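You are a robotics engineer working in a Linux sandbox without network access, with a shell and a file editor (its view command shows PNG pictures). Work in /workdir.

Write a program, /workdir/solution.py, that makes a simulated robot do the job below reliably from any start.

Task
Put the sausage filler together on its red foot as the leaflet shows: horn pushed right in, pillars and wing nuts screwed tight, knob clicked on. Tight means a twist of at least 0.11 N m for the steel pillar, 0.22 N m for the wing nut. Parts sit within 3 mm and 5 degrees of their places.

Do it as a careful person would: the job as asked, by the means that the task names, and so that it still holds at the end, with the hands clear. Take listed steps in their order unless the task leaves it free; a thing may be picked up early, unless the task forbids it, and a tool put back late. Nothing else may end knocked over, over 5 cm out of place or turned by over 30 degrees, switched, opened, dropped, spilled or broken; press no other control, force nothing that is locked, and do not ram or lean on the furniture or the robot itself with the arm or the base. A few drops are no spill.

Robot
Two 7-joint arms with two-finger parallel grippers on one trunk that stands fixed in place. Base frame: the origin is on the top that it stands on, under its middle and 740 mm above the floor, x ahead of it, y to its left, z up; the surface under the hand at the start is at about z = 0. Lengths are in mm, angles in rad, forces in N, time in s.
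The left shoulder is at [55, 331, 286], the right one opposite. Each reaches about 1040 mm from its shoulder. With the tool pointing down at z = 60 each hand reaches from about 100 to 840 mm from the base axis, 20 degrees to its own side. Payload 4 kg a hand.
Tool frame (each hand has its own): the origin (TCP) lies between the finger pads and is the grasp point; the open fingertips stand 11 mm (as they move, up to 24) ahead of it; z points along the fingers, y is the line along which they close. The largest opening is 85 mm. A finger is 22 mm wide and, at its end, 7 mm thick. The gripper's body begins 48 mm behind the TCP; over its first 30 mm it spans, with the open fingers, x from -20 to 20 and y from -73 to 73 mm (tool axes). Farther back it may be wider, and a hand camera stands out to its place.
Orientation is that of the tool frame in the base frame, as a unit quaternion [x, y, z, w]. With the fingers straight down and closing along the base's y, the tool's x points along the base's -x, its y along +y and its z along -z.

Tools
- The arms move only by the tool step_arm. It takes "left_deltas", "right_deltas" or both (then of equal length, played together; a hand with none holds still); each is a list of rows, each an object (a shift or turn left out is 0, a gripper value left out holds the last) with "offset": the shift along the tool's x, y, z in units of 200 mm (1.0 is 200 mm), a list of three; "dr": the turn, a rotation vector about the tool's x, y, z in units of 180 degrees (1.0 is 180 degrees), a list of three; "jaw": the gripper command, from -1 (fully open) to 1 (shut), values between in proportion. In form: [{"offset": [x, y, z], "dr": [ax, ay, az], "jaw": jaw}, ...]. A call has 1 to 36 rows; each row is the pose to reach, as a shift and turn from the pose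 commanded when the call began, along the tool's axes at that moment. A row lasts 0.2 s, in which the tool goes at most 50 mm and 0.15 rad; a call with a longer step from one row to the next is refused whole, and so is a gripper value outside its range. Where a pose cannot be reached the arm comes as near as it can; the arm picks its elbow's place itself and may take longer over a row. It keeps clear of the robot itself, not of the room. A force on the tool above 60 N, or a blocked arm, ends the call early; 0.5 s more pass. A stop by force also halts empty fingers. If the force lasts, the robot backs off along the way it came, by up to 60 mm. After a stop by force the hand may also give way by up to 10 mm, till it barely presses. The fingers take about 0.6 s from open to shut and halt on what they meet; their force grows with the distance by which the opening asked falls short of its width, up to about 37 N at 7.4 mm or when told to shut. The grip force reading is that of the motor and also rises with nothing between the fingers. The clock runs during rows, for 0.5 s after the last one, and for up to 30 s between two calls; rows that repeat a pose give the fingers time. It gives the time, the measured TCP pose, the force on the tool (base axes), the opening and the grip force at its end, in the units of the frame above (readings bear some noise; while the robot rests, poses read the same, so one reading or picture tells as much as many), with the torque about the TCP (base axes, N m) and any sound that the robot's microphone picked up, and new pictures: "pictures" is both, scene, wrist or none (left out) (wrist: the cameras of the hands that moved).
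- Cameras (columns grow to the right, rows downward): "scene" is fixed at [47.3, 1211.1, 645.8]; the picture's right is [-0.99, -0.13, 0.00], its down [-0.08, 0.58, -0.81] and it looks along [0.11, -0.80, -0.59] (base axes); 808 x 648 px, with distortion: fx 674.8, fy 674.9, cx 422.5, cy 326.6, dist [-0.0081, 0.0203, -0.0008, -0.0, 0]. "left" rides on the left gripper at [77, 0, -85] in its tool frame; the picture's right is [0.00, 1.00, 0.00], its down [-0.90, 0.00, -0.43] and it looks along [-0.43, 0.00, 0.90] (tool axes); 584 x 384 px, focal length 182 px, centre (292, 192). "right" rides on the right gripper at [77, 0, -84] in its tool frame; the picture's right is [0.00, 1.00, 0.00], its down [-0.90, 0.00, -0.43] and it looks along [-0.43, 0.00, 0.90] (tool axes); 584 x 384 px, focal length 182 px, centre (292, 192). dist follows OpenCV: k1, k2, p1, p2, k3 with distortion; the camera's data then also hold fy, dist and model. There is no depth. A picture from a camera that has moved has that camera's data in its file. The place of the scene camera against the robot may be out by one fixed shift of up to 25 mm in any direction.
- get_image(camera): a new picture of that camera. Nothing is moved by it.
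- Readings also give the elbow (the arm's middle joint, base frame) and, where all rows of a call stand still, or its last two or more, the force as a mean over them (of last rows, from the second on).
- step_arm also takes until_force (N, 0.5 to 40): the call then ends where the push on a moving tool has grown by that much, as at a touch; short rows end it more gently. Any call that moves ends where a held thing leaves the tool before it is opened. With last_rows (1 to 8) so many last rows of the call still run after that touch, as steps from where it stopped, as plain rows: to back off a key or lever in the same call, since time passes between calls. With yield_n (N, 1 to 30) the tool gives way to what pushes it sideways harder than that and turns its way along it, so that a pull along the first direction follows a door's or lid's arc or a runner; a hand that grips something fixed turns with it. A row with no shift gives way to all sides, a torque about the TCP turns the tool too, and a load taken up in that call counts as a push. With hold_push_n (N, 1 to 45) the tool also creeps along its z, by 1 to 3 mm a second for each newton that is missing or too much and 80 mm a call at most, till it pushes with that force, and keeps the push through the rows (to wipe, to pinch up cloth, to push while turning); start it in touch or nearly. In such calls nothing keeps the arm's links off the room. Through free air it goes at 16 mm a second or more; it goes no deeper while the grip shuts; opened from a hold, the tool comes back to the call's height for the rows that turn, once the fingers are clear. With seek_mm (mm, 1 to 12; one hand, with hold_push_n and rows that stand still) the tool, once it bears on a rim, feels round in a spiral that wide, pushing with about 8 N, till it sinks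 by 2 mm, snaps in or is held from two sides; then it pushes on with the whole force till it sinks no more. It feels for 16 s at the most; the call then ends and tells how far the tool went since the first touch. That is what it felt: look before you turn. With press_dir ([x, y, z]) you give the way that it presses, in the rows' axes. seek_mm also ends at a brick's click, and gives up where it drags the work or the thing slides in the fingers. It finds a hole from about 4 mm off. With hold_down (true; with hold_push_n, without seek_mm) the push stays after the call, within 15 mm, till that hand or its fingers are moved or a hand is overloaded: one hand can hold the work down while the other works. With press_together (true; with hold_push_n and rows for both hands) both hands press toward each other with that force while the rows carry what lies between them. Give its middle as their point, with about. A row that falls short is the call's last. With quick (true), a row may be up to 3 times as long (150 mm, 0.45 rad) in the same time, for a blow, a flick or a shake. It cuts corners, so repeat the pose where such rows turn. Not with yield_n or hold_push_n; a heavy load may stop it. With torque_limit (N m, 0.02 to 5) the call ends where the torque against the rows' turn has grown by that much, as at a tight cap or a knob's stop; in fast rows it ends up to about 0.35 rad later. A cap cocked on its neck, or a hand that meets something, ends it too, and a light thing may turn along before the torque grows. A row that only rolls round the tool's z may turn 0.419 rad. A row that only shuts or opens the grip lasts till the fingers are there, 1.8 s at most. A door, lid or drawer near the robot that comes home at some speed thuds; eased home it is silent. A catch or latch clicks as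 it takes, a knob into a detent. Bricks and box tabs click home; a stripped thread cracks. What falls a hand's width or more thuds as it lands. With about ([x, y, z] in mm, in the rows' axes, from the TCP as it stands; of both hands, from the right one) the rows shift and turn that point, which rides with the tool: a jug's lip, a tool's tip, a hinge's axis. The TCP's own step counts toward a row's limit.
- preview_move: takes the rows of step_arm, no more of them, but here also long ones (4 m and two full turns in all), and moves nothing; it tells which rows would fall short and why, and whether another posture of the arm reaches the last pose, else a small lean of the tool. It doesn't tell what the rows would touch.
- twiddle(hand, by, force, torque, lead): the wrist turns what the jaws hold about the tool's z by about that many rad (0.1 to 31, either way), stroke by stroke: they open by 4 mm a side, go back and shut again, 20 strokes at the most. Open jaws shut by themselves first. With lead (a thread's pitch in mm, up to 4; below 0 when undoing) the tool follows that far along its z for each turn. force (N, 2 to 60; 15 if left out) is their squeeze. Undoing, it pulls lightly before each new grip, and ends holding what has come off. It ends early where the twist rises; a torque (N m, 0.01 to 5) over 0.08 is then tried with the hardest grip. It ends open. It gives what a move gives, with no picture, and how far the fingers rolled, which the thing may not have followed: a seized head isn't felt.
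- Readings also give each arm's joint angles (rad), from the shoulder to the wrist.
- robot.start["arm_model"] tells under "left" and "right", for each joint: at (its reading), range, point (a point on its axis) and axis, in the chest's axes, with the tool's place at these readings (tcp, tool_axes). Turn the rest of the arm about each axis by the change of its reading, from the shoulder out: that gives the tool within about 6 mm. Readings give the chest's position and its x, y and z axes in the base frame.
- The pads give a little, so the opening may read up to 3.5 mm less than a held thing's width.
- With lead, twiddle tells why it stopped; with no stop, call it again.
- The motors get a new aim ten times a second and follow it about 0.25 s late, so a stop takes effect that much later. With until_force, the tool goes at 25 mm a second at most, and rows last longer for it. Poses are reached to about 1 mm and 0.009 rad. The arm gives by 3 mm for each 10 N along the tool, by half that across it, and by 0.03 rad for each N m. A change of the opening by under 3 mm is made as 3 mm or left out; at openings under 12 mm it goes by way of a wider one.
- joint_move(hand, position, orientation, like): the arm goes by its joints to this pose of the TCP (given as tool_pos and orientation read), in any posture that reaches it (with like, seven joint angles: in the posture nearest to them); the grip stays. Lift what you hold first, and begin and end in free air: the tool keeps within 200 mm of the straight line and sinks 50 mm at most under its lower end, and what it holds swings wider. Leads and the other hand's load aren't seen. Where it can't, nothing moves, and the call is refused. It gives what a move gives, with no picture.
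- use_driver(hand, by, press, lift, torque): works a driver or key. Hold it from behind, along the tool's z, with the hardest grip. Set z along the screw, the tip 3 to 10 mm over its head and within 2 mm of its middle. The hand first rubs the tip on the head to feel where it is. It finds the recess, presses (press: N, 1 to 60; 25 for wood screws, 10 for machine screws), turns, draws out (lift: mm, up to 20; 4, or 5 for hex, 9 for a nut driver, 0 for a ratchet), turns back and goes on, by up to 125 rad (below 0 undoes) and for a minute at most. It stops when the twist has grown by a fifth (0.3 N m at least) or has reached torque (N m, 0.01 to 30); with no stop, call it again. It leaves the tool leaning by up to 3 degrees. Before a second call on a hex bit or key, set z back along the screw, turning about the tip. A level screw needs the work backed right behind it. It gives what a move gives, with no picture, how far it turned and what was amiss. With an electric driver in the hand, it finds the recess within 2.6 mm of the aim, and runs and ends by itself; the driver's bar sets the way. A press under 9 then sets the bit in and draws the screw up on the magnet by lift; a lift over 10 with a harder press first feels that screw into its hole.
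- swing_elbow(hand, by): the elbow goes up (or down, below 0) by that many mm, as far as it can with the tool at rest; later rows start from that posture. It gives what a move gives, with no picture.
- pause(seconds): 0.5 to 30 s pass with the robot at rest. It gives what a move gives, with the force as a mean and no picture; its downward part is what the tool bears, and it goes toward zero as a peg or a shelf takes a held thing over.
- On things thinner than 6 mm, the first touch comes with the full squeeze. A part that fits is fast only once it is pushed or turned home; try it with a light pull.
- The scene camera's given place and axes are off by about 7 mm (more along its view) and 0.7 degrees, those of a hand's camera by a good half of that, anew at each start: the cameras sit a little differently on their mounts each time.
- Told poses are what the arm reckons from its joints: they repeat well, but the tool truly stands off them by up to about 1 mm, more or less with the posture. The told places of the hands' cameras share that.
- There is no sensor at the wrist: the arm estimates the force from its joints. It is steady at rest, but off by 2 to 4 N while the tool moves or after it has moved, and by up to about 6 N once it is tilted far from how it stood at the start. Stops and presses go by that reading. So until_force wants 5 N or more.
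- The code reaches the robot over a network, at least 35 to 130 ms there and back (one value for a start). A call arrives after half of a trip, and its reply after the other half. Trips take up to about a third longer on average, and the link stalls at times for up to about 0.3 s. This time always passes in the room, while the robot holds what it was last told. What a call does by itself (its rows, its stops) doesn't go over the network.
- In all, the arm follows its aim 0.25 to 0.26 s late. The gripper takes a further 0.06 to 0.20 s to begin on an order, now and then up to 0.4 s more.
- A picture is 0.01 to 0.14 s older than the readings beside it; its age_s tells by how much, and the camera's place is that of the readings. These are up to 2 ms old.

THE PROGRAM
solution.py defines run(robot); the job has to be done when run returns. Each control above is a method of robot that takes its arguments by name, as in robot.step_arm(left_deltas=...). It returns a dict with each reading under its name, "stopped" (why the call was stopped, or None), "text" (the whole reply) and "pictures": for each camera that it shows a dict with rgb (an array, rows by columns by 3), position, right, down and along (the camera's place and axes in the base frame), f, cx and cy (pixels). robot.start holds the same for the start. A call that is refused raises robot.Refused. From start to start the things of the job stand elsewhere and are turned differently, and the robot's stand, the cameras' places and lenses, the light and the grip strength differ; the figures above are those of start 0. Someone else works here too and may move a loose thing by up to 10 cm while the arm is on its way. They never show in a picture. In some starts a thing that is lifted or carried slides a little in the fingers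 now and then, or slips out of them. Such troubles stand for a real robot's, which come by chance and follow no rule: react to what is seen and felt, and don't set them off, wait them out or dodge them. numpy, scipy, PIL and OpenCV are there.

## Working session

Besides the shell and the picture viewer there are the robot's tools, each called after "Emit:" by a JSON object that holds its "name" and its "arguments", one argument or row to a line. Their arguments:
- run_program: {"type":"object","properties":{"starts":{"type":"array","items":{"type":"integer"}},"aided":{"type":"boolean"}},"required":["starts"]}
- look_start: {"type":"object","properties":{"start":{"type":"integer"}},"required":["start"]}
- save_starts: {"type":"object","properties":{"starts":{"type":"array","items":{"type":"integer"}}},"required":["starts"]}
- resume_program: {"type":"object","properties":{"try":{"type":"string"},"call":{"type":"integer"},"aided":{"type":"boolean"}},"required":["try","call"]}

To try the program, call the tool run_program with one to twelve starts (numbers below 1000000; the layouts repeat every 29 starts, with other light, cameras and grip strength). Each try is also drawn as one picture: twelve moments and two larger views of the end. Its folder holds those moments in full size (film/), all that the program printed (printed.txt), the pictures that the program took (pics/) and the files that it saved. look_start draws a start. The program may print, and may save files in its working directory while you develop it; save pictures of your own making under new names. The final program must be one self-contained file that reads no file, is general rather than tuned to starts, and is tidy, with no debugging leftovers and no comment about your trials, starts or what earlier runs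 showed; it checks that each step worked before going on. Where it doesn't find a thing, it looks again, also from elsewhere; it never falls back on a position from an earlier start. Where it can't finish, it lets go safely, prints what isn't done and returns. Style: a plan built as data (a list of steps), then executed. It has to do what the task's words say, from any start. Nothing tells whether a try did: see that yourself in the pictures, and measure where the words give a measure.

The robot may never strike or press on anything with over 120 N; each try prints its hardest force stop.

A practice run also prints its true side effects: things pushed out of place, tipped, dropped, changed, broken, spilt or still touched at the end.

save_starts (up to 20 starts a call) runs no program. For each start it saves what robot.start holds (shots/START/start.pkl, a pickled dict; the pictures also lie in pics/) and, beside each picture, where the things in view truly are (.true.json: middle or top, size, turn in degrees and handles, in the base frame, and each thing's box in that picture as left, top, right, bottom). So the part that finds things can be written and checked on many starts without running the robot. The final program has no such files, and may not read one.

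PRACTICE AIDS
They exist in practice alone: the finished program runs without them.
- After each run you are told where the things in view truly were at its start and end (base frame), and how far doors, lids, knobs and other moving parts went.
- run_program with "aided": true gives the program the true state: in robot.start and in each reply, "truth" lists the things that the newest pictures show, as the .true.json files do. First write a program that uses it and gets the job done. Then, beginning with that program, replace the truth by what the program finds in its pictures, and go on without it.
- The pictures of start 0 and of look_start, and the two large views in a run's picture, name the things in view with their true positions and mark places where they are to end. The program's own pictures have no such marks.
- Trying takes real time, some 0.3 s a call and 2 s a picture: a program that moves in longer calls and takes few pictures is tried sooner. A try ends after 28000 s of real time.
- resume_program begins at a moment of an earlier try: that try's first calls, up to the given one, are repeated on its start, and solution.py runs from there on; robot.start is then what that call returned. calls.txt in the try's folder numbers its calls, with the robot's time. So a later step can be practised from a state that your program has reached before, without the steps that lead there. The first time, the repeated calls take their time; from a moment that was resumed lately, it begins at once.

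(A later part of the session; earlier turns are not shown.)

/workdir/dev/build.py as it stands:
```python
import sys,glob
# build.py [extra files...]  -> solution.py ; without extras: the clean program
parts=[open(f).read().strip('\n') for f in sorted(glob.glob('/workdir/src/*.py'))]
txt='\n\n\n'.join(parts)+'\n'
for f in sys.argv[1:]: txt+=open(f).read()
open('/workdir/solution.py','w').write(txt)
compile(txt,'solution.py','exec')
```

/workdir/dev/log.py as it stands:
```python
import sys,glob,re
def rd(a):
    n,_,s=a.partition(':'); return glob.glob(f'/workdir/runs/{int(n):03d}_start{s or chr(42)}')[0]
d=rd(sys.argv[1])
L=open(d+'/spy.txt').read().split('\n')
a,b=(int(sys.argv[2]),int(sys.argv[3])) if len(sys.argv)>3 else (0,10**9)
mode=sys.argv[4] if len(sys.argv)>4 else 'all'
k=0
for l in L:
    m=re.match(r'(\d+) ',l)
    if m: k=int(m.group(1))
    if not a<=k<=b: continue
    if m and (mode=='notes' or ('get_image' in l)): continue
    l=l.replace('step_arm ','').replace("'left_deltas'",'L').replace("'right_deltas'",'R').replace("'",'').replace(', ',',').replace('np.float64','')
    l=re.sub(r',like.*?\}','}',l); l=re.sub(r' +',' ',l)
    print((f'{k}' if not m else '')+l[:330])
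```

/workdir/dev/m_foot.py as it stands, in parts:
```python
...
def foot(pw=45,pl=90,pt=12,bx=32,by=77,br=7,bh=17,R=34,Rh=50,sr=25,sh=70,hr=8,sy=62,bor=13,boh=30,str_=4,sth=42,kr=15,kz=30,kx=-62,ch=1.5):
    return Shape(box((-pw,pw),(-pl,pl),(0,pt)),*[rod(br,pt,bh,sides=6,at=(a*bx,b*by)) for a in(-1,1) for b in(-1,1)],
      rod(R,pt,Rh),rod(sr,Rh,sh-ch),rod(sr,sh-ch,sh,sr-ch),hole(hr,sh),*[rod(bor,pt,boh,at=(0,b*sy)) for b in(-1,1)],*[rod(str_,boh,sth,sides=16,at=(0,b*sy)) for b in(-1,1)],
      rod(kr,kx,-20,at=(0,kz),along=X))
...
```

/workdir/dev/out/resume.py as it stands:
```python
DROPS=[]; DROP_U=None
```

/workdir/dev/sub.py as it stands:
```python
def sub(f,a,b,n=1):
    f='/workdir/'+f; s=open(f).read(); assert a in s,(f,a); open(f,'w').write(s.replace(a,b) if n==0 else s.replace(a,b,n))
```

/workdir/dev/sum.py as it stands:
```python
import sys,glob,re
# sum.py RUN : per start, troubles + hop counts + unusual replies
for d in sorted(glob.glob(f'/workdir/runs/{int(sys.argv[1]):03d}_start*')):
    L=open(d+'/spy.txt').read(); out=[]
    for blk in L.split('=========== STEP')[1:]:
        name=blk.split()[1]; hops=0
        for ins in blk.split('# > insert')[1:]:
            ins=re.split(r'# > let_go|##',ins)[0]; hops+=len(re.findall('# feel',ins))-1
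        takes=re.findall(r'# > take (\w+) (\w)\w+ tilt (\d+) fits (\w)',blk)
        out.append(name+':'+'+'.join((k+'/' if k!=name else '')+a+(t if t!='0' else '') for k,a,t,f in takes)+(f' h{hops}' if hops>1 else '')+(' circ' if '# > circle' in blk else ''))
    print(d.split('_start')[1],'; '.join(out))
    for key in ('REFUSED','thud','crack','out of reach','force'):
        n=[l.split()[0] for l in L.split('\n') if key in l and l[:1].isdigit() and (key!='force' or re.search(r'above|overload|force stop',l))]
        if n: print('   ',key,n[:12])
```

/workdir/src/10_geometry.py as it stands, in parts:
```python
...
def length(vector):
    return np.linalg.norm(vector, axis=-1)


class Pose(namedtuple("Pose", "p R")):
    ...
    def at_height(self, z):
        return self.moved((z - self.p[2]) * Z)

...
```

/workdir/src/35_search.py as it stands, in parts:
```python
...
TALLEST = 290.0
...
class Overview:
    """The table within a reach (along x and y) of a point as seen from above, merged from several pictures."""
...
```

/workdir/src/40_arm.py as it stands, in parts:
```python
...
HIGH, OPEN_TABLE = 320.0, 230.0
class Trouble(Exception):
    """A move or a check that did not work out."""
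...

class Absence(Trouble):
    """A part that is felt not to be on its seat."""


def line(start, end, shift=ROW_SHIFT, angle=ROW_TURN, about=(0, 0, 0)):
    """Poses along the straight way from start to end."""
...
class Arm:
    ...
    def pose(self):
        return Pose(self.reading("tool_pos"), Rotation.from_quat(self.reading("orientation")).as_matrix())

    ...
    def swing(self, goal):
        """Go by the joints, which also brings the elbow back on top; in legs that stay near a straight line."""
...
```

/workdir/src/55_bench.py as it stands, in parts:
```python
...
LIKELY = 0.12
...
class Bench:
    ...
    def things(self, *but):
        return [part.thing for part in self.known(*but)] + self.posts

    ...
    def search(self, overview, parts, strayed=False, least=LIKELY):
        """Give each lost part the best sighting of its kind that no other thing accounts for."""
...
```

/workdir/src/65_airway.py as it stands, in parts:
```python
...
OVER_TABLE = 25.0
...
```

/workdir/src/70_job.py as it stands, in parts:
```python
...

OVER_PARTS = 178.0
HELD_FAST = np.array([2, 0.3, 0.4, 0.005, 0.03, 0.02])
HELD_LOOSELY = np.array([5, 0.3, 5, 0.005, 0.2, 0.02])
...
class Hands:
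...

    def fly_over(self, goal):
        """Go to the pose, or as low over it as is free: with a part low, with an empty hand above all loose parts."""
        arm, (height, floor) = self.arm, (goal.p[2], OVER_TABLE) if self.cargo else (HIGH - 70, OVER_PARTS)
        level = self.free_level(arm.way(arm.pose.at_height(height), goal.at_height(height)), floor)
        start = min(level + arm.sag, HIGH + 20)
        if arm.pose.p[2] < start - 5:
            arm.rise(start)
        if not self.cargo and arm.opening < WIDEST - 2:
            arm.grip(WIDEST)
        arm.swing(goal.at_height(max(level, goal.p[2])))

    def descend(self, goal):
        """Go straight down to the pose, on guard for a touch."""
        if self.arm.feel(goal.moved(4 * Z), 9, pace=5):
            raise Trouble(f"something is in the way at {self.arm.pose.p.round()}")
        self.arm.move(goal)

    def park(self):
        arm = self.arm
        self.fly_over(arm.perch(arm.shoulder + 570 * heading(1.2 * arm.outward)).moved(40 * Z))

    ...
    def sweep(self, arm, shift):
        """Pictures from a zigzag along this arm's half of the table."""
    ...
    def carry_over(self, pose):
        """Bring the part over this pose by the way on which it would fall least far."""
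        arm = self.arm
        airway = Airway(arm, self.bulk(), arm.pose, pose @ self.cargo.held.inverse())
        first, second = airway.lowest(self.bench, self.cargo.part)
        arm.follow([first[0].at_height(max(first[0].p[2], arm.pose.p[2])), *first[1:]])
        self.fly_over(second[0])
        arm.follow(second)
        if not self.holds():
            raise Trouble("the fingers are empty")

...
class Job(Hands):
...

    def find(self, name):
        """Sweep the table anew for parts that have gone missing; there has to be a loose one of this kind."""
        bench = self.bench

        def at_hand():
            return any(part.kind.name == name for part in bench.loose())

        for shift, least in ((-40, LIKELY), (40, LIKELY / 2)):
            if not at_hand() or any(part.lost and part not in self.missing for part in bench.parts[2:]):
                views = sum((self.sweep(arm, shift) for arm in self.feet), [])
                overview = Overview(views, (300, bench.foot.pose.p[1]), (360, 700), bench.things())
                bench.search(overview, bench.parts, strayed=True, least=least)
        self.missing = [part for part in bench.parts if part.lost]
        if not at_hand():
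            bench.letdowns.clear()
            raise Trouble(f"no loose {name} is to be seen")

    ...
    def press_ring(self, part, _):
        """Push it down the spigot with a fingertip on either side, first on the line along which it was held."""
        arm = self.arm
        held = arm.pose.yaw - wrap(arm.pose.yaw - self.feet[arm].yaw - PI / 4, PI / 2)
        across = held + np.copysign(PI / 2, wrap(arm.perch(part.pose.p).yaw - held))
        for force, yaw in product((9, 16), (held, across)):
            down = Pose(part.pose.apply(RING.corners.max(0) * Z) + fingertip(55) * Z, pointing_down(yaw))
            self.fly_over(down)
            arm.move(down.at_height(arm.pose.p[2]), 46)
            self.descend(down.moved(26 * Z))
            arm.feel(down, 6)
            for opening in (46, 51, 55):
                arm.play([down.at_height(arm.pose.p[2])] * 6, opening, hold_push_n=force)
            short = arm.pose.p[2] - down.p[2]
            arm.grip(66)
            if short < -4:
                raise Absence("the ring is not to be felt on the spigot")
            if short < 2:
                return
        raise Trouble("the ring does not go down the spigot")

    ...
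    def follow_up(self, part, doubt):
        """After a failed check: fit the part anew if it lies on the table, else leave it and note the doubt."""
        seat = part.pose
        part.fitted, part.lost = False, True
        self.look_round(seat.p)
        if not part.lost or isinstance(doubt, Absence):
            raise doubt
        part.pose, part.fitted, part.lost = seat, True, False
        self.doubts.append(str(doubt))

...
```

```bash
cd /workdir; cat dev/sub.py; cat > dev/p.py <<'EOF'
from sub import sub
sub('src/70_job.py', '''    def fly_over(self, goal):
        """Go to the pose, or as low over it as is free: with a part low, with an empty hand above all loose parts."""
        arm, (height, floor) = self.arm, (goal.p[2], OVER_TABLE) if self.cargo else (HIGH - 70, OVER_PARTS)
        level =''', '''    def fly(self, goal, floor):
        """Go to the pose, or as low over it as is free."""
        arm, height = self.arm, goal.p[2] if self.cargo else HIGH - 70
        level =''')
sub('src/70_job.py', '''        arm.swing(goal.at_height(max(level, goal.p[2])))

''', '''        arm.swing(goal.at_height(max(level, goal.p[2])))

    def fly_over(self, goal):
        """Fly with the empty hand above all loose parts, and on a long way also above tall things that are not charted."""
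        if length((goal.p - self.arm.pose.p)[:2]) > SHORT_WAY:
            self.fly(goal, TALLEST)
            if self.arm.pose.p[2] < goal.p[2] + 15:
                return
        self.fly(goal, OVER_PARTS)

''')
sub('src/70_job.py', 'OVER_PARTS = 178.0\n', 'OVER_PARTS, SHORT_WAY = 178.0, 150.0\n')
sub('src/70_job.py', '        self.fly_over(second[0])\n', '        self.fly(second[0], OVER_TABLE)\n')
sub('src/70_job.py', '''    def find(self, name):''', '''    def look_everywhere(self, shift, least):
        bench, views = self.bench, sum((self.sweep(arm, shift) for arm in self.feet), [])
        overview = Overview(views, (300, bench.foot.pose.p[1]), (360, 700), bench.things())
        bench.search(overview, bench.parts, strayed=True, least=least)

    def find(self, name):''')
sub('src/70_job.py', '''                views = sum((self.sweep(arm, shift) for arm in self.feet), [])
                overview = Overview(views, (300, bench.foot.pose.p[1]), (360, 700), bench.things())
                bench.search(overview, bench.parts, strayed=True, least=least)
''', '''                self.look_everywhere(shift, least)
''')
sub('src/70_job.py', '''            if short < -4:
                raise Absence(''', '''            if short < -6.5:
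                raise Trouble(''')
sub('src/70_job.py', '''        if not part.lost or isinstance(doubt, Absence):
            raise doubt
''', '''        if part.lost:
            self.look_everywhere(-40, LIKELY)
        if not part.lost:
            raise doubt
''')
sub('src/40_arm.py', '''class Absence(Trouble):
    """A part that is felt not to be on its seat."""


''', '')
EOF
PYTHONPATH=dev python3 dev/p.py; grep -n "Absence\|fly_over" src/*.py dev/x4.py dev/x5.py; cat dev/go.sh; cat dev/x5.py; cat src/20_parts.py
```

```text
def sub(f,a,b,n=1):
    f='/workdir/'+f; s=open(f).read(); assert a in s,(f,a); open(f,'w').write(s.replace(a,b) if n==0 else s.replace(a,b,n))
src/70_job.py:49:    def fly_over(self, goal):
src/70_job.py:65:        self.fly_over(arm.perch(arm.shoulder + 570 * heading(1.2 * arm.outward)).moved(40 * Z))
src/70_job.py:77:            go = arm.move if k % 5 else self.fly_over
src/70_job.py:89:            self.fly_over(pose.at_height(level))
src/70_job.py:112:        self.fly_over(move.start @ move.grip.tool)
src/70_job.py:346:            self.fly_over(down)
dev/x5.py:33:            arm.follow(first); self.fly_over(second[0]); R=rows(second); j=_rng.integers(len(R))+1
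#!/bin/bash
# [DROPS=0,1] go.sh            -> harness build; go.sh RUN STEP -> resume build, prints the call number
cd /workdir
echo "DROPS=[$DROPS]; DROP_U=${U:-None}" > dev/out/resume.py
if [ -n "$1" ]; then d=$(ls -d /workdir/runs/${1/:/_start}*); echo "RESUME=('$d',$2)" >> dev/out/resume.py; basename $d; grep "STEP $2 " $d/spy.txt; fi
python3 dev/build.py dev/spy.py dev/x4.py dev/out/resume.py dev/x5.py

# ---- dev only: let go of parts in mid-air, to practise finding them again ----
_rng=np.random.default_rng(); _dropped=set(); _cur=[None]
_do5=Job.do
def _d5(self,step):
    _cur[0]=[i for i,s in enumerate(PLAN) if s is step][0]
    try: _do5(self,step)
    except Trouble as e:
        if not DROPS: raise
        print('FAILED',e); _nofit.append(1); self.withdraw()
Job.do=_d5
_nofit=[]
_cy=Job.carry_out
def _cy5(self,step):
    if _nofit and _cur[0] in _dropped:
        self.find(step.kind); m=self.planner.next_move(step)
        if m.fits: note('NOFIT ok',vs_truth(step.kind,m.part.pose)); m.part.fitted=True; return True
    return _cy(self,step)
Job.carry_out=_cy5
if DROPS: PLAN[7:9]=[s._replace(secure=None) for s in PLAN[7:9]]
_co=Hands.carry_over
def _c5(self,pose):
    k=_cur[0]
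    if k in DROPS and k not in _dropped:
        _dropped.add(k); arm=self.arm; u=_rng.random() if DROP_U is None else DROP_U
        first,second=Airway(arm,self.bulk(),arm.pose,pose@self.cargo.held.inverse()).lowest(self.bench,self.cargo.part)
        rows=lambda P:[r for a,b in pairwise([arm.pose,*P]) if not np.allclose(a.p,b.p) for r in line(a,b,35)] or [arm.pose]
        if u>0.85:
            _co(self,pose); R=[arm.pose]*2; j=1
        elif u<0.35:
            R=rows(first); j=_rng.integers(len(R))+1
        else:
            arm.follow(first); self.fly_over(second[0]); R=rows(second); j=_rng.integers(len(R))+1
        if j>30: arm.play(R[:j-30]); R=R[j-30:]; j=30
        poses,after=R[:j],(R[j:]+[R[-1]]*3)[:3]
        key=f'{arm.side}_deltas'; pinch=self.cargo.grip.pinch
        note('DROP',self.cargo.part.kind.name,(poses[-1]@self.cargo.held).p)
        self.rig.call('step_arm',**{key:arm.rows(poses)[key]+arm.rows(after,pinch.width+12)[key]})
        arm.grip(pinch.squeeze); raise Trouble('test drop')
    _co(self,pose)
Hands.carry_over=_c5
_lr=Job.look_round
def _l5(self,point,*a):
    _lr(self,point,*a)
    for t in _SPY.truth or []:
        n=NAME.get(t['name'])
        if n and n==PLAN[_cur[0]].kind: note('truth',t)
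Job.look_round=_l5
# ------------------------------------------------------------------ the kit

STUD_SPAN = 62.0
SOCKET_FACE, SOCKET_HEIGHT = -62.0, 34.0
BOSS_TOP, STUD_TOP, SHOULDER, SPIGOT_TOP = 30.0, 37.5, 55.0, 75.0
BLOCK_TOP, PIN_SPAN = 16.0, 30.0


def wing(side):
    outline = [(7.3, 1.8), (18.8, 8.4), (18.8, 20.5), (12.5, 20.5), (7.3, 10)]
    return Solid(*[np.array([(side * x, y, z) for x, z in outline]) for y in (-1.8, 1.8)])


FOOT = Shape(
    box((-46, 46), (-87.7, 87.7), (0, 9.5)),
    rod(34, 9.5, SHOULDER, outlined=False),
    rod(25.9, SHOULDER, SPIGOT_TOP - 2),
    hole(9, SPIGOT_TOP),
    rod(15, SOCKET_FACE, -30, at=(0, SOCKET_HEIGHT), along=X),
    *[rod(12, 9.5, BOSS_TOP, at=(0, y), outlined=False) for y in (-STUD_SPAN, STUD_SPAN)],
    *[rod(3.8, BOSS_TOP, STUD_TOP, at=(0, y), sides=16) for y in (-STUD_SPAN, STUD_SPAN)],
    *[rod(6, 9.5, 14, at=(x, y), sides=6) for x in (-33, 33) for y in (-75, 75)])
HORN = Shape(rod(5.7, -51, 1.5, 8.2, at=(0, 12.5), along=X),
             rod(14.6, 1.5, 27, sides=6, at=(0, 12.5), along=X),
             rod(9.1, 27, 51, at=(0, 12.5), along=X))
PILLAR = Shape(rod(9.7, 0, 10), rod(7.6, 10, 93), rod(9.9, 93, 123.3, sides=6),
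               rod(3.8, 123.3, 144.4, sides=16))
BLOCK = Shape(box((-60, 60), (-30, 30), (0, BLOCK_TOP)))
RING = Shape(rod(30, 0, 8), hole(26.3, 8))
BARREL = Shape(rod(29, 0, 90), hole(26, 90))
PISTON = Shape(rod(25.6, 0, 14), rod(6, 14, 132, sides=16))
CROSSBAR = Shape(box((-78, 78), (-14, 14), (0, 14)), hole(6.6, 14),
                 *[hole(4.5, 14, at=(x, 0), sides=16) for x in (-STUD_SPAN, STUD_SPAN)])
NUT = Shape(rod(9.1, 0, 10), hole(4.2, 10, sides=16), wing(1), wing(-1), spacing=1.5)
BUFFER = Shape(rod(13, 0, 14), hole(7.4, 14))
KNOB = Shape(rod(13.8, 0, 20.5), rod(21, 20.5, 30), rod(21, 30, 33, 16), smooth=True)

ROUND = 24

# A way to lie: the turn from upright, the height at which the outline shows best, what it stands on.
Rest = namedtuple("Rest", "tilt level floor", defaults=[0.0])


class Pinch(namedtuple("Pinch", "point bite width lean squeeze yaw", defaults=[-1.0, 0.0, 0.0])):
    """A way to grip: the point between the pads, how far the fingertips pass it, the width there, the
    most that the tool may lean when it fits the part (below 0: the grip is only for righting the part),
    the opening asked for, and the turn from closing along y."""

@dataclass(frozen=True, eq=False)
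class Kind:
    """A kind of thing. Its tint is how it stands out from the table: lighter, redder, yellower."""

    name: str
    shape: Shape
    tint: tuple
    symmetry: int
    rests: tuple
    pinches: tuple = ()

    def resting(self, rest):
        """Its pose when it lies that way with its middle over the origin."""
        R = turn(rest.tilt)
        lowest = (self.shape.corners @ R[2]).min()
        return Pose(np.r_[-(R @ self.shape.middle)[:2], rest.floor - lowest], R)

    def settled(self, pose):
        """The pose out of the table, and rolled so that its y is level where that makes no difference."""
        if self.symmetry > 2 and not pose.stands:
            pose = pose @ upright(0, 0, 0, np.arctan2(-pose.R[2, 1], -pose.R[2, 0]))
        return pose.moved(max(0, -pose.apply(self.shape.corners)[:, 2].min()) * Z)

    def is_round(self, pose):
        return self.symmetry == ROUND and pose.stands

    def alike(self, pose):
        """The poses that cannot be told from this one and leave the same side down."""
        return spun(pose, self.symmetry if pose.stands else 1)


RED, ORANGE, BRASS, WOOD = (0, 0.94, -0.29), (0.2, 0.3, 0.35), (0.1, -0.12, 0.48), (0.3, -0.14, 0)
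WHITE, STEEL, DARK = (0.65, -0.5, -0.6), (0.3, -0.4, -0.5), (-0.6, -0.15, -0.3)
UP, OVER = 0 * Y, PI / 2 * Y

KINDS = {kind.name: kind for kind in [
    Kind("foot", FOOT, RED, 1, (Rest(UP, 16),)),
    Kind("block", BLOCK, WOOD, 2, (Rest(UP, 16),)),
    Kind("horn", HORN, WHITE, 1, (Rest(UP, 12),), (Pinch((13, 0, 12.5), 10, 28.9, 1), Pinch((-22, 0, 12.5), 6, 15))),
    Kind("pillar", PILLAR, STEEL, 6, (Rest(UP, 120), Rest(UP, 136, BLOCK_TOP), Rest(OVER, 10)),
         (Pinch((0, 0, 108), 24, 17.5, 0), Pinch((0, 0, 76), 6, 15.2), Pinch((0, 0, 34), 6, 15.2))),
    Kind("ring", RING, ORANGE, ROUND, (Rest(UP, 6),), (Pinch((0, 27.1, 4), 0.5, 5.3, 0),)),
    Kind("barrel", BARREL, STEEL, ROUND, (Rest(UP, 88), Rest(OVER, 30)),
         (Pinch((0, 0, 72), 8, 57.3, 1), Pinch((0, 0, 30), 8, 57.3))),
    Kind("piston", PISTON, WHITE, ROUND, (Rest(UP, 12), Rest(1.735 * Y, 20)),
         (Pinch((0, 0, 116), 20, 12, 1), Pinch((0, 0, 50), 10, 12))),
    Kind("crossbar", CROSSBAR, RED, 2, (Rest(UP, 12),), (Pinch((0, 0, 7), 5, 28.1, 1), Pinch((40, 0, 7), 5, 28.1))),
    Kind("nut", NUT, BRASS, 2, (Rest(UP, 12), Rest(PI / 2 * X, 10), Rest(PI * X, 16)),
         (Pinch((0, 0, 15), 4, 3.9, 0), Pinch((0, 0, 6), 4, 18.2), Pinch((0, 0, 14), 6, 37.6, yaw=PI / 2),
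          Pinch((0, 0, 9), 4, 37.6, yaw=PI / 2))),
    Kind("buffer", BUFFER, DARK, ROUND, (Rest(UP, 12), Rest(OVER, 13)),
         (Pinch((0, 0, 7), 5, 23.5, 0.6, squeeze=21),)),
    Kind("knob", KNOB, WOOD, ROUND, (Rest(UP, 28), Rest(PI * Y, 14), Rest(1.17 * Y, 20)),
         (Pinch((0, 0, 24.5), 7.5, 42.1, 0.6),))]}


@dataclass(eq=False)
class Part:
    """A thing on the table, where it was last seen."""

    kind: Kind
    pose: Pose = None
    lost: bool = True
    fitted: bool = False

    @property
    def middle(self):
        return self.pose.apply(self.kind.shape.middle)

    @property
    def thing(self):
        return self.kind.shape, self.pose

    def lookalikes(self):
        """Poses that look much like this one from above: of a lying part, slid along and turned end for end."""
        if self.pose.stands:
            return [self.pose]
        ends = [self.pose.nudged(np.r_[0, 0, 0, yaw * Z], self.kind.shape.middle) for yaw in (0, PI)]
        return [pose.moved(along * pose.R[:, 2] * (1, 1, 0)) for pose in ends for along in range(-24, 25, 8)]

    def holds(self, point):
        return self.kind.shape.holds(self.pose.inverse().apply(point), 6 if self.kind.pinches else 1)

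    def distance(self, point):
        return length((self.middle - point)[:2])
```

```bash
cd /workdir; sed -i 's/self.fly_over(second\[0\])/self.fly(second[0],OVER_TABLE)/' dev/x5.py
dev/go.sh; python3 -c "import ast;ast.parse(open('solution.py').read())"
```

```text
(no output)
```

Emit:
{"name": "run_program", "arguments": {
  "starts": [144,147,126],
  "aided": true
}}

```text
start 144: the program ran to its end; ended at 1573 s after 696 calls; force stops 0; side effects: none; picture: runs/066_start144/film.png
truly, at the start (base frame, mm): orange seal ring middle [160.0, -382.0, 4.0], turned 146.0 degrees; steel barrel middle [181.0, 16.0, 45.0], turned -132.0 degrees; white piston middle [110.0, -173.0, 66.0], turned -48.0 degrees; red crossbar middle [113.0, 176.0, 7.0], turned 12.0 degrees; rubber buffer middle [316.0, -232.0, 7.0], turned -101.0 degrees; white filling horn middle [330.0, 246.0, 13.0], turned -68.0 degrees; steel pillar middle [308.0, 131.0, 88.0], turned -119.0 degrees; steel pillar middle [360.0, 102.0, 88.0], turned -119.0 degrees; wing nut middle [130.0, 245.0, 11.0], turned -78.0 degrees; wing nut middle [258.0, 313.0, 11.0], turned 156.0 degrees; wooden push knob middle [292.0, -290.0, 17.0], turned -81.0 degrees; sausage filler leaflet middle [563.0, 32.0, 133.0], turned -99.0 degrees; blue link middle [357.0, -480.0, 8.0], turned -94.0 degrees; green resistor block middle [364.0, -396.0, 11.0], turned -87.0 degrees; circuit leaflet middle [569.0, -680.0, 133.0], turned -90.0 degrees; pillar block middle [334.0, 116.0, 13.0], turned -29.0 degrees
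truly, at the end (base frame, mm): steel barrel middle [310.0, -30.0, 108.0], turned -132.0 degrees; white piston middle [310.0, -30.0, 141.0], turned -138.0 degrees; red crossbar middle [310.0, -31.0, 161.0], turned -90.0 degrees; rubber buffer middle [310.0, -31.0, 175.0], turned 139.0 degrees; white filling horn middle [220.0, -30.0, 32.0], turned -90.0 degrees; steel pillar middle [310.0, 32.0, 102.0], turned 0.0 degrees; steel pillar middle [310.0, -92.0, 102.0], turned -135.0 degrees; wing nut middle [310.0, 32.0, 178.0], turned 95.0 degrees; wing nut middle [310.0, -92.0, 178.0], turned -129.0 degrees; wooden push knob middle [310.0, -30.0, 210.0], turned -82.0 degrees; biltong box leaflet middle [201.0, 815.0, 133.0], turned 90.0 degrees; biltong box frame middle [492.0, 695.0, 112.0], turned 90.0 degrees; circuit leaflet middle [569.0, -680.0, 133.0], turned -90.0 degrees
horn: done
pillar: done
pillar: done
ring: done
barrel: the part slipped out of the fingers
barrel: done
piston: done
crossbar: done
nut: done
nut: done
buffer: done
knob: done

start 147: the program ran to its end; ended at 1801 s after 976 calls; force stops 0; side effects: none; picture: runs/066_start147/film.png
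truly, at the start (base frame, mm): orange seal ring middle [301.0, -291.0, 4.0], turned 140.0 degrees; steel barrel middle [162.0, -394.0, 45.0], turned -155.0 degrees; white piston middle [391.0, -197.0, 66.0], turned 45.0 degrees; red crossbar middle [86.0, 117.0, 7.0], turned 172.0 degrees; rubber buffer middle [189.0, -151.0, 7.0], turned 143.0 degrees; white filling horn middle [375.0, 28.0, 13.0], turned -78.0 degrees; steel pillar middle [198.0, -9.0, 88.0], turned -51.0 degrees; steel pillar middle [245.0, 29.0, 88.0], turned -51.0 degrees; wing nut middle [223.0, 109.0, 11.0], turned -56.0 degrees; wing nut middle [402.0, 147.0, 11.0], turned -139.0 degrees; wooden push knob middle [540.0, -329.0, 17.0], turned 80.0 degrees; circuit leaflet middle [568.0, -780.0, 133.0], turned -90.0 degrees; blue link middle [357.0, -580.0, 8.0], turned -94.0 degrees; green resistor block middle [364.0, -496.0, 11.0], turned -87.0 degrees; sausage filler leaflet middle [583.0, -43.0, 133.0], turned -79.0 degrees; blue link middle [295.0, -577.0, 8.0], turned -89.0 degrees
truly, at the end (base frame, mm): orange seal ring middle [310.0, -130.0, 59.0], turned 155.0 degrees; steel barrel middle [309.0, -130.0, 108.0], turned -18.0 degrees; white piston middle [310.0, -129.0, 141.0], turned -90.0 degrees; red crossbar middle [310.0, -130.0, 161.0], turned 90.0 degrees; rubber buffer middle [310.0, -129.0, 175.0], turned 7.0 degrees; white filling horn middle [220.0, -130.0, 32.0], turned -90.0 degrees; steel pillar middle [310.0, -68.0, 102.0], turned 45.0 degrees; steel pillar middle [310.0, -192.0, 102.0], turned 45.0 degrees; wing nut middle [310.0, -68.0, 178.0], turned 179.0 degrees; wing nut middle [310.0, -192.0, 178.0], turned -135.0 degrees; wooden push knob middle [310.0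, -129.0, 210.0], turned -48.0 degrees; biltong box leaflet middle [202.0, 715.0, 133.0], turned 90.0 degrees; circuit leaflet middle [568.0, -780.0, 133.0], turned -90.0 degrees
horn: done
pillar: done
pillar: done
ring: done
barrel: done
piston: done
crossbar: done
nut: the nut is not where it was
nut: done
nut: done
buffer: done
knob: done

start 126: the program ran to its end; ended at 2269 s after 967 calls; force stops 0; side effects: none; picture: runs/066_start126/film.png
truly, at the start (base frame, mm): steel barrel middle [332.0, 91.0, 45.0], turned 12.0 degrees; white piston middle [179.0, 349.0, 66.0], turned -65.0 degrees; red crossbar middle [87.0, 702.0, 7.0], turned 36.0 degrees; rubber buffer middle [220.0, 194.0, 7.0], turned 174.0 degrees; white filling horn middle [312.0, 611.0, 13.0], turned -87.0 degrees; steel pillar middle [199.0, 507.0, 88.0], turned -71.0 degrees; steel pillar middle [255.0, 526.0, 88.0], turned -71.0 degrees; wing nut middle [128.0, 581.0, 11.0], turned 80.0 degrees; wing nut middle [354.0, 674.0, 11.0], turned -16.0 degrees; wooden push knob middle [298.0, 163.0, 17.0], turned 178.0 degrees; green resistor block middle [364.0, 4.0, 11.0], turned -87.0 degrees; blue link middle [302.0, 3.0, 8.0], turned -87.0 degrees; sausage filler leaflet middle [497.0, 435.0, 133.0], turned -93.0 degrees; blue link middle [357.0, -80.0, 8.0], turned -94.0 degrees; blue link middle [240.0, 5.0, 8.0], turned -94.0 degrees; blue link middle [295.0, -77.0, 8.0], turned -89.0 degrees
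truly, at the end (base frame, mm): orange seal ring middle [310.0, 370.0, 59.0], turned -169.0 degrees; steel barrel middle [311.0, 370.0, 108.0], turned 147.0 degrees; white piston middle [310.0, 370.0, 141.0], turned 25.0 degrees; red crossbar middle [310.0, 370.0, 161.0], turned 91.0 degrees; rubber buffer middle [311.0, 372.0, 219.0], turned -150.0 degrees; white filling horn middle [220.0, 370.0, 32.0], turned -90.0 degrees; steel pillar middle [310.0, 432.0, 102.0], turned -176.0 degrees; steel pillar middle [310.0, 308.0, 102.0], turned -164.0 degrees; wing nut middle [310.0, 432.0, 178.0], turned 51.0 degrees; wing nut middle [310.0, 308.0, 178.0], turned 46.0 degrees; wooden push knob middle [298.0, 163.0, 17.0], turned 178.0 degrees; white back panel middle [332.0, 825.0, 112.0], turned 90.0 degrees; clear front panel middle [373.0, 832.0, 112.0], turned 90.0 degrees; notched end panel middle [412.0, 825.0, 112.0], turned 90.0 degrees; notched end panel middle [452.0, 825.0, 112.0], turned 90.0 degrees; panel rack middle [391.0, 825.0, 21.0], turned 90.0 degrees
horn: done
pillar: done
pillar: done
ring: done
barrel: done
piston: done
crossbar: done
nut: something is in the way at [355. 673. 147.]
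nut: something is in the way at [354. 674. 145.]
nut: done
nut: done
buffer: the grip on the buffer reads 18.9 mm
buffer: the part slipped out of the fingers
buffer: the buffer is not where it was
buffer: the buffer is not where it was
buffer: the buffer is not where it was
buffer: the buffer is not where it was
buffer: the fingers are empty
buffer: the left hand was held up at [ 386. -198.   38.]
buffer: there is no room to move the buffer
buffer: there is no room to move the buffer
buffer: there is no room to move the buffer
buffer: there is no room to move the buffer
Stopped, as the buffer could not be fitted. Not done: buffer, knob.
```

```bash
cd /workdir; python3 dev/sum.py 066 | tail -80; grep -n "STEP" runs/066_start126/spy.txt
```

```text
126 horn:piston/l22+l7+l22; pillar:l h9; pillar:l h7; ring:l22+l; barrel:l7; piston:l; crossbar:l7; nut:l+l+l h2 circ; nut:l15+l h2; buffer:l15+l15+l105+l60+l60+l60+l60+l60+l+l90 circ
144 horn:barrel/l+l; pillar:l h2; pillar:l h2; ring:l22+l; barrel:l+l7 circ; piston:l7; crossbar:r7; nut:r15+r h2; nut:r15+l h2; buffer:l; knob:l7
    REFUSED ['513']
147 horn:buffer/l+l; pillar:l h2; pillar:l h5; ring:l; barrel:r30 h82; piston:r; crossbar:r7; nut:r+r h2 circ; nut:r h2; buffer:r h2; knob:r
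107:   # =========== STEP 0 horn at spy call 80
222:   # =========== STEP 1 pillar at spy call 142
313:   # =========== STEP 2 pillar at spy call 201
392:   # =========== STEP 3 ring at spy call 253
485:   # =========== STEP 4 barrel at spy call 310
529:   # =========== STEP 5 piston at spy call 335
574:   # =========== STEP 6 crossbar at spy call 361
621:   # =========== STEP 7 nut at spy call 389
806:   # =========== STEP 8 nut at spy call 532
975:   # =========== STEP 9 buffer at spy call 664
```

View /workdir/runs/066_start126/film.png

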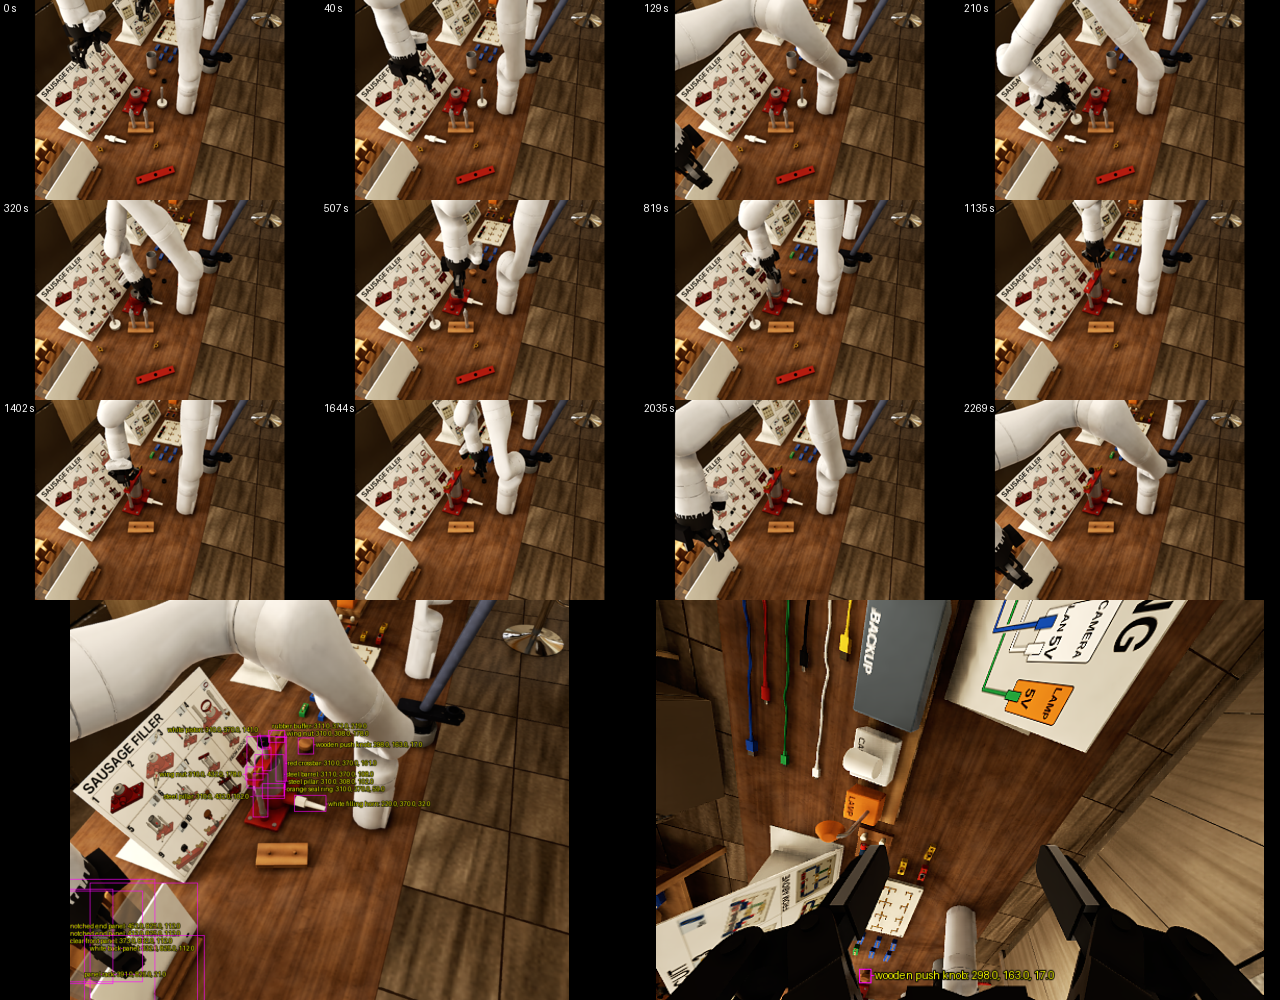

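```bash
cd /workdir; python3 dev/log.py 066:126 664 800 notes | cut -c1-220 | head -190
```

```text
664 # fit nut n=1 sup=0.72 moved [-0.33 0.19 0.99] err [-0.18 -0.27 1.24] yaw -129.6/51.0 tilt 0.2/0 z0 [168.0,189.0]
664 ## nut: done
664 # =========== STEP 9 buffer at spy call 664
664 # > take buffer left tilt 15 fits True [219.09 193.79 0. ]->[310.01 369.54 168. ]
668 # confirm buffer n=1 sup=0.71 moved [ 0.29 -0.02 0. ] err [-0.63 -0.24 0. ] yaw -45.0/174.0 tilt 0.0/0 z0 [0.0,14.0]
670 # feel False short [-0.31 0.67 -0.08] 
672 # confirm buffer n=1 sup=0.60 moved [0.19 0.22 0. ] err [-0.43 -0.02 0. ] yaw -45.0/174.0 tilt 0.0/0 z0 [0.0,14.0]
673 # feel False short [0.2 0.45 0.42] 
675 ## buffer: the grip on the buffer reads 18.9 mm
675 # > recover 
676 # > look_round 
676 # > circle 
686 # confirm knob n=4 sup=0.77 moved [ 0.27 -0.01 0. ] err [ 0.2 0.37 -0.5 ] yaw -0.0/178.0 tilt 0.0/0 z0 [0.0,33.0]
686 # sightings buffer [(0.44,0.81,219,193,7),(0.35,0.8,220,193,13),(0.05,0.46,263,363,13),(0.03,0.34,17,39,13)]
686 # search buffer (array([219.,193., 7.]),err [ 0.19 -0.82 0. ] yaw -0.0/174.0 tilt 0.0/0 z0 [0.0,14.0])
686 # truth {name: rubber buffer,centre: [219.0,194.0,7.0],size: [26.0,26.0,14.0],yaw: 174.0,tilt: 0,foot_top_z: [0.0,14.0]}
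686 # > take buffer left tilt 15 fits True [219.19 193.18 0. ]->[310.01 369.54 168. ]
689 # confirm buffer n=1 sup=0.70 moved [ 0.16 -0.14 0. ] err [ 0.35 -0.96 0. ] yaw 135.0/174.0 tilt 0.0/0 z0 [0.0,14.0]
691 # feel False short [-0.18 -0.01 0.02] 
693 # confirm buffer n=1 sup=0.60 moved [-0.17 0.38 0. ] err [ 0.18 -0.58 0. ] yaw 135.0/174.0 tilt 0.0/0 z0 [0.0,14.0]
694 # feel False short [ 0.29 -0.39 0.22] 
696 ## buffer: the part slipped out of the fingers
696 # > recover 
697 # > look_round 
697 # > circle 
707 # confirm knob n=4 sup=0.76 moved [ 0.05 -0.05 0. ] err [ 0.25 0.31 -0.5 ] yaw -0.0/178.0 tilt 0.0/0 z0 [0.0,33.0]
707 # sightings buffer [(0.32,0.8,221,193,13),(0.31,0.81,219,194,7),(0.05,0.45,267,349,15),(0.02,0.32,14,40,13)]
707 # search buffer (array([221.,193., 13.]),err [ 0.79 -1.07 6. ] yaw 177.3/174.0 tilt 90.0/0 z0 [0.0,14.0])
707 # truth {name: rubber buffer,centre: [220.0,194.0,7.0],size: [26.0,26.0,14.0],yaw: 174.0,tilt: 0,foot_top_z: [0.0,14.0]}
707 # > take buffer left tilt 105 fits False [227.79 192.61 13. ]->[363.5 115.61 13. ]
710 # confirm buffer n=1 sup=0.44 moved [-0.36 0.89 0. ] err [ 0.44 -0.18 6. ] yaw 178.2/174.0 tilt 90.0/0 z0 [0.0,14.0]
712 # feel False short [-0.48 -0.77 0.2 ] 
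714 # confirm buffer n=1 sup=0.44 moved [ 3.78 -0.52 0. ] err [ 4.22 -0.7 6. ] yaw 171.0/174.0 tilt 90.0/0 z0 [0.0,14.0]
715 # feel False short [-0.11 0.26 -0.2 ] 
717 # > set_down 
717 # > carry_over 
721 # feel False short [ 0.59 0.02 -0. ] [364.16 115.58 29. ]
721 # > see_cargo 
722 # fit buffer n=1 sup=0.22 moved [ 0.11 0.16 -0.04] err [1.74 3.82 6.1 ] yaw -120.0/-117.0 tilt 90.2/0 z0 [16.0,30.0]
722 # fit buffer n=1 sup=0.24 moved [-0.3 -0.56 -0.82] err [1.33 3.1 5.31] yaw -120.0/-117.0 tilt 93.9/0 z0 [16.0,30.0]
722 # fit buffer n=1 sup=0.39 moved [-2.37 -4.01 -1.9 ] err [-0.74 -0.35 -0.76] yaw -119.9/-117.0 tilt 81.0/0 z0 [16.0,30.0]
722 # fit buffer n=1 sup=0.14 moved [0.5 0.82 0.37] err [ 2.13 4.48 -3.5 ] yaw -120.1/-117.0 tilt 87.4/0 z0 [16.0,30.0]
723 # feel True short [ 0.06 -0.47 30.18] [363.66 115.17 13.19]
723 # > let_go 
724 # > take buffer left tilt 60 fits False [363.5 115.61 13. ]->[340. 599.54 0. ]
728 # confirm buffer n=1 sup=0.50 moved [-3.56 -6.5 0. ] err [-1.56 -1.96 6. ] yaw -123.9/-117.0 tilt 90.0/0 z0 [0.0,14.0]
730 # feel False short [-0.29 0.3 0.54] 
732 # confirm buffer n=1 sup=0.36 moved [-5.77 -6.82 0. ] err [-7.33 -8.78 6. ] yaw -132.3/-117.0 tilt 90.0/0 z0 [0.0,14.0]
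732 ## buffer: the buffer is not where it was
732 # > recover 
733 # > look_round 
733 # > circle 
743 # confirm buffer n=4 sup=0.36 moved [3.87 4.66 0. ] err [-3.46 -4.12 6. ] yaw -128.3/-117.0 tilt 90.0/0 z0 [0.0,14.0]
743 # confirm knob n=4 sup=0.81 moved [-0.1 -0.16 0. ] err [ 0.15 0.15 -0.5 ] yaw -0.0/178.0 tilt 0.0/0 z0 [0.0,33.0]
743 # truth {name: rubber buffer,centre: [358.0,105.0,7.0],size: [26.0,26.0,14.0],yaw: -117.0,tilt: 0,foot_top_z: [0.0,14.0]}
743 # > take buffer left tilt 60 fits False [358.87 106.38 13. ]->[340. 599.54 0. ]
746 # confirm buffer n=1 sup=0.50 moved [1.71 2.69 0. ] err [-1.75 -1.43 6. ] yaw -129.0/-117.0 tilt 90.0/0 z0 [0.0,14.0]
748 # feel False short [-0.12 0.3 -0.46] 
750 # confirm buffer n=1 sup=0.37 moved [-6.02 -6.9 0. ] err [-7.77 -8.33 6. ] yaw -135.8/-117.0 tilt 90.0/0 z0 [0.0,14.0]
750 ## buffer: the buffer is not where it was
750 # > recover 
751 # > look_round 
751 # > circle 
761 # confirm buffer n=4 sup=0.40 moved [5.12 5.77 0. ] err [-2.66 -2.55 6. ] yaw -135.5/-117.0 tilt 90.0/0 z0 [0.0,14.0]
761 # confirm knob n=4 sup=0.79 moved [0.03 0.01 0. ] err [ 0.18 0.16 -0.5 ] yaw -0.0/178.0 tilt 0.0/0 z0 [0.0,33.0]
761 # truth {name: rubber buffer,centre: [358.0,105.0,7.0],size: [26.0,26.0,14.0],yaw: -117.0,tilt: 0,foot_top_z: [0.0,14.0]}
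761 # > take buffer left tilt 60 fits False [360.33 107.36 13. ]->[340. 599.54 0. ]
764 # confirm buffer n=1 sup=0.53 moved [0.73 1.08 0. ] err [-1.93 -1.47 6. ] yaw -135.6/-117.0 tilt 90.0/0 z0 [0.0,14.0]
766 # feel False short [0.63 0.44 0.39] 
768 # confirm buffer n=1 sup=0.37 moved [-5.21 -7.51 0. ] err [-7.14 -8.99 6. ] yaw -128.8/-117.0 tilt 90.0/0 z0 [0.0,14.0]
768 ## buffer: the buffer is not where it was
768 # > recover 
769 # > look_round 
769 # > circle 
779 # confirm buffer n=4 sup=0.40 moved [4.26 5.95 0. ] err [-2.87 -3.04 6. ] yaw -126.5/-117.0 tilt 90.0/0 z0 [0.0,14.0]
779 # confirm knob n=4 sup=0.80 moved [-0.11 -0.14 0. ] err [ 0.07 0.02 -0.5 ] yaw -0.0/178.0 tilt 0.0/0 z0 [0.0,33.0]
779 # truth {name: rubber buffer,centre: [358.0,105.0,7.0],size: [26.0,26.0,14.0],yaw: -117.0,tilt: 0,foot_top_z: [0.0,14.0]}
779 # > take buffer left tilt 60 fits False [359.29 107.59 13. ]->[340. 599.54 0. ]
782 # confirm buffer n=1 sup=0.51 moved [1.35 1.7 0. ] err [-1.52 -1.33 6. ] yaw -127.5/-117.0 tilt 90.0/0 z0 [0.0,14.0]
784 # feel False short [-0.78 0.07 0.04] 
786 # confirm buffer n=1 sup=0.35 moved [-6.34 -6.96 0. ] err [-7.86 -8.29 6. ] yaw -134.0/-117.0 tilt 90.0/0 z0 [0.0,14.0]
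786 ## buffer: the buffer is not where it was
786 # > recover 
787 # > look_round 
787 # > circle 
797 # confirm buffer n=4 sup=0.36 moved [3.32 4.31 0. ] err [-4.54 -3.98 6. ] yaw -138.0/-117.0 tilt 90.0/0 z0 [0.0,14.0]
797 # confirm knob n=4 sup=0.81 moved [0.07 0.22 0. ] err [ 0.14 0.24 -0.5 ] yaw -0.0/178.0 tilt 0.0/0 z0 [0.0,33.0]
797 # truth {name: rubber buffer,centre: [358.0,105.0,7.0],size: [26.0,26.0,14.0],yaw: -117.0,tilt: 0,foot_top_z: [0.0,14.0]}
797 # > take buffer left tilt 60 fits False [358.66 105.7 13. ]->[340. 599.54 0. ]
800 # confirm buffer n=1 sup=0.50 moved [2.61 2.61 0. ] err [-1.93 -1.37 6. ] yaw -138.9/-117.0 tilt 90.0/0 z0 [0.0,14.0]
```

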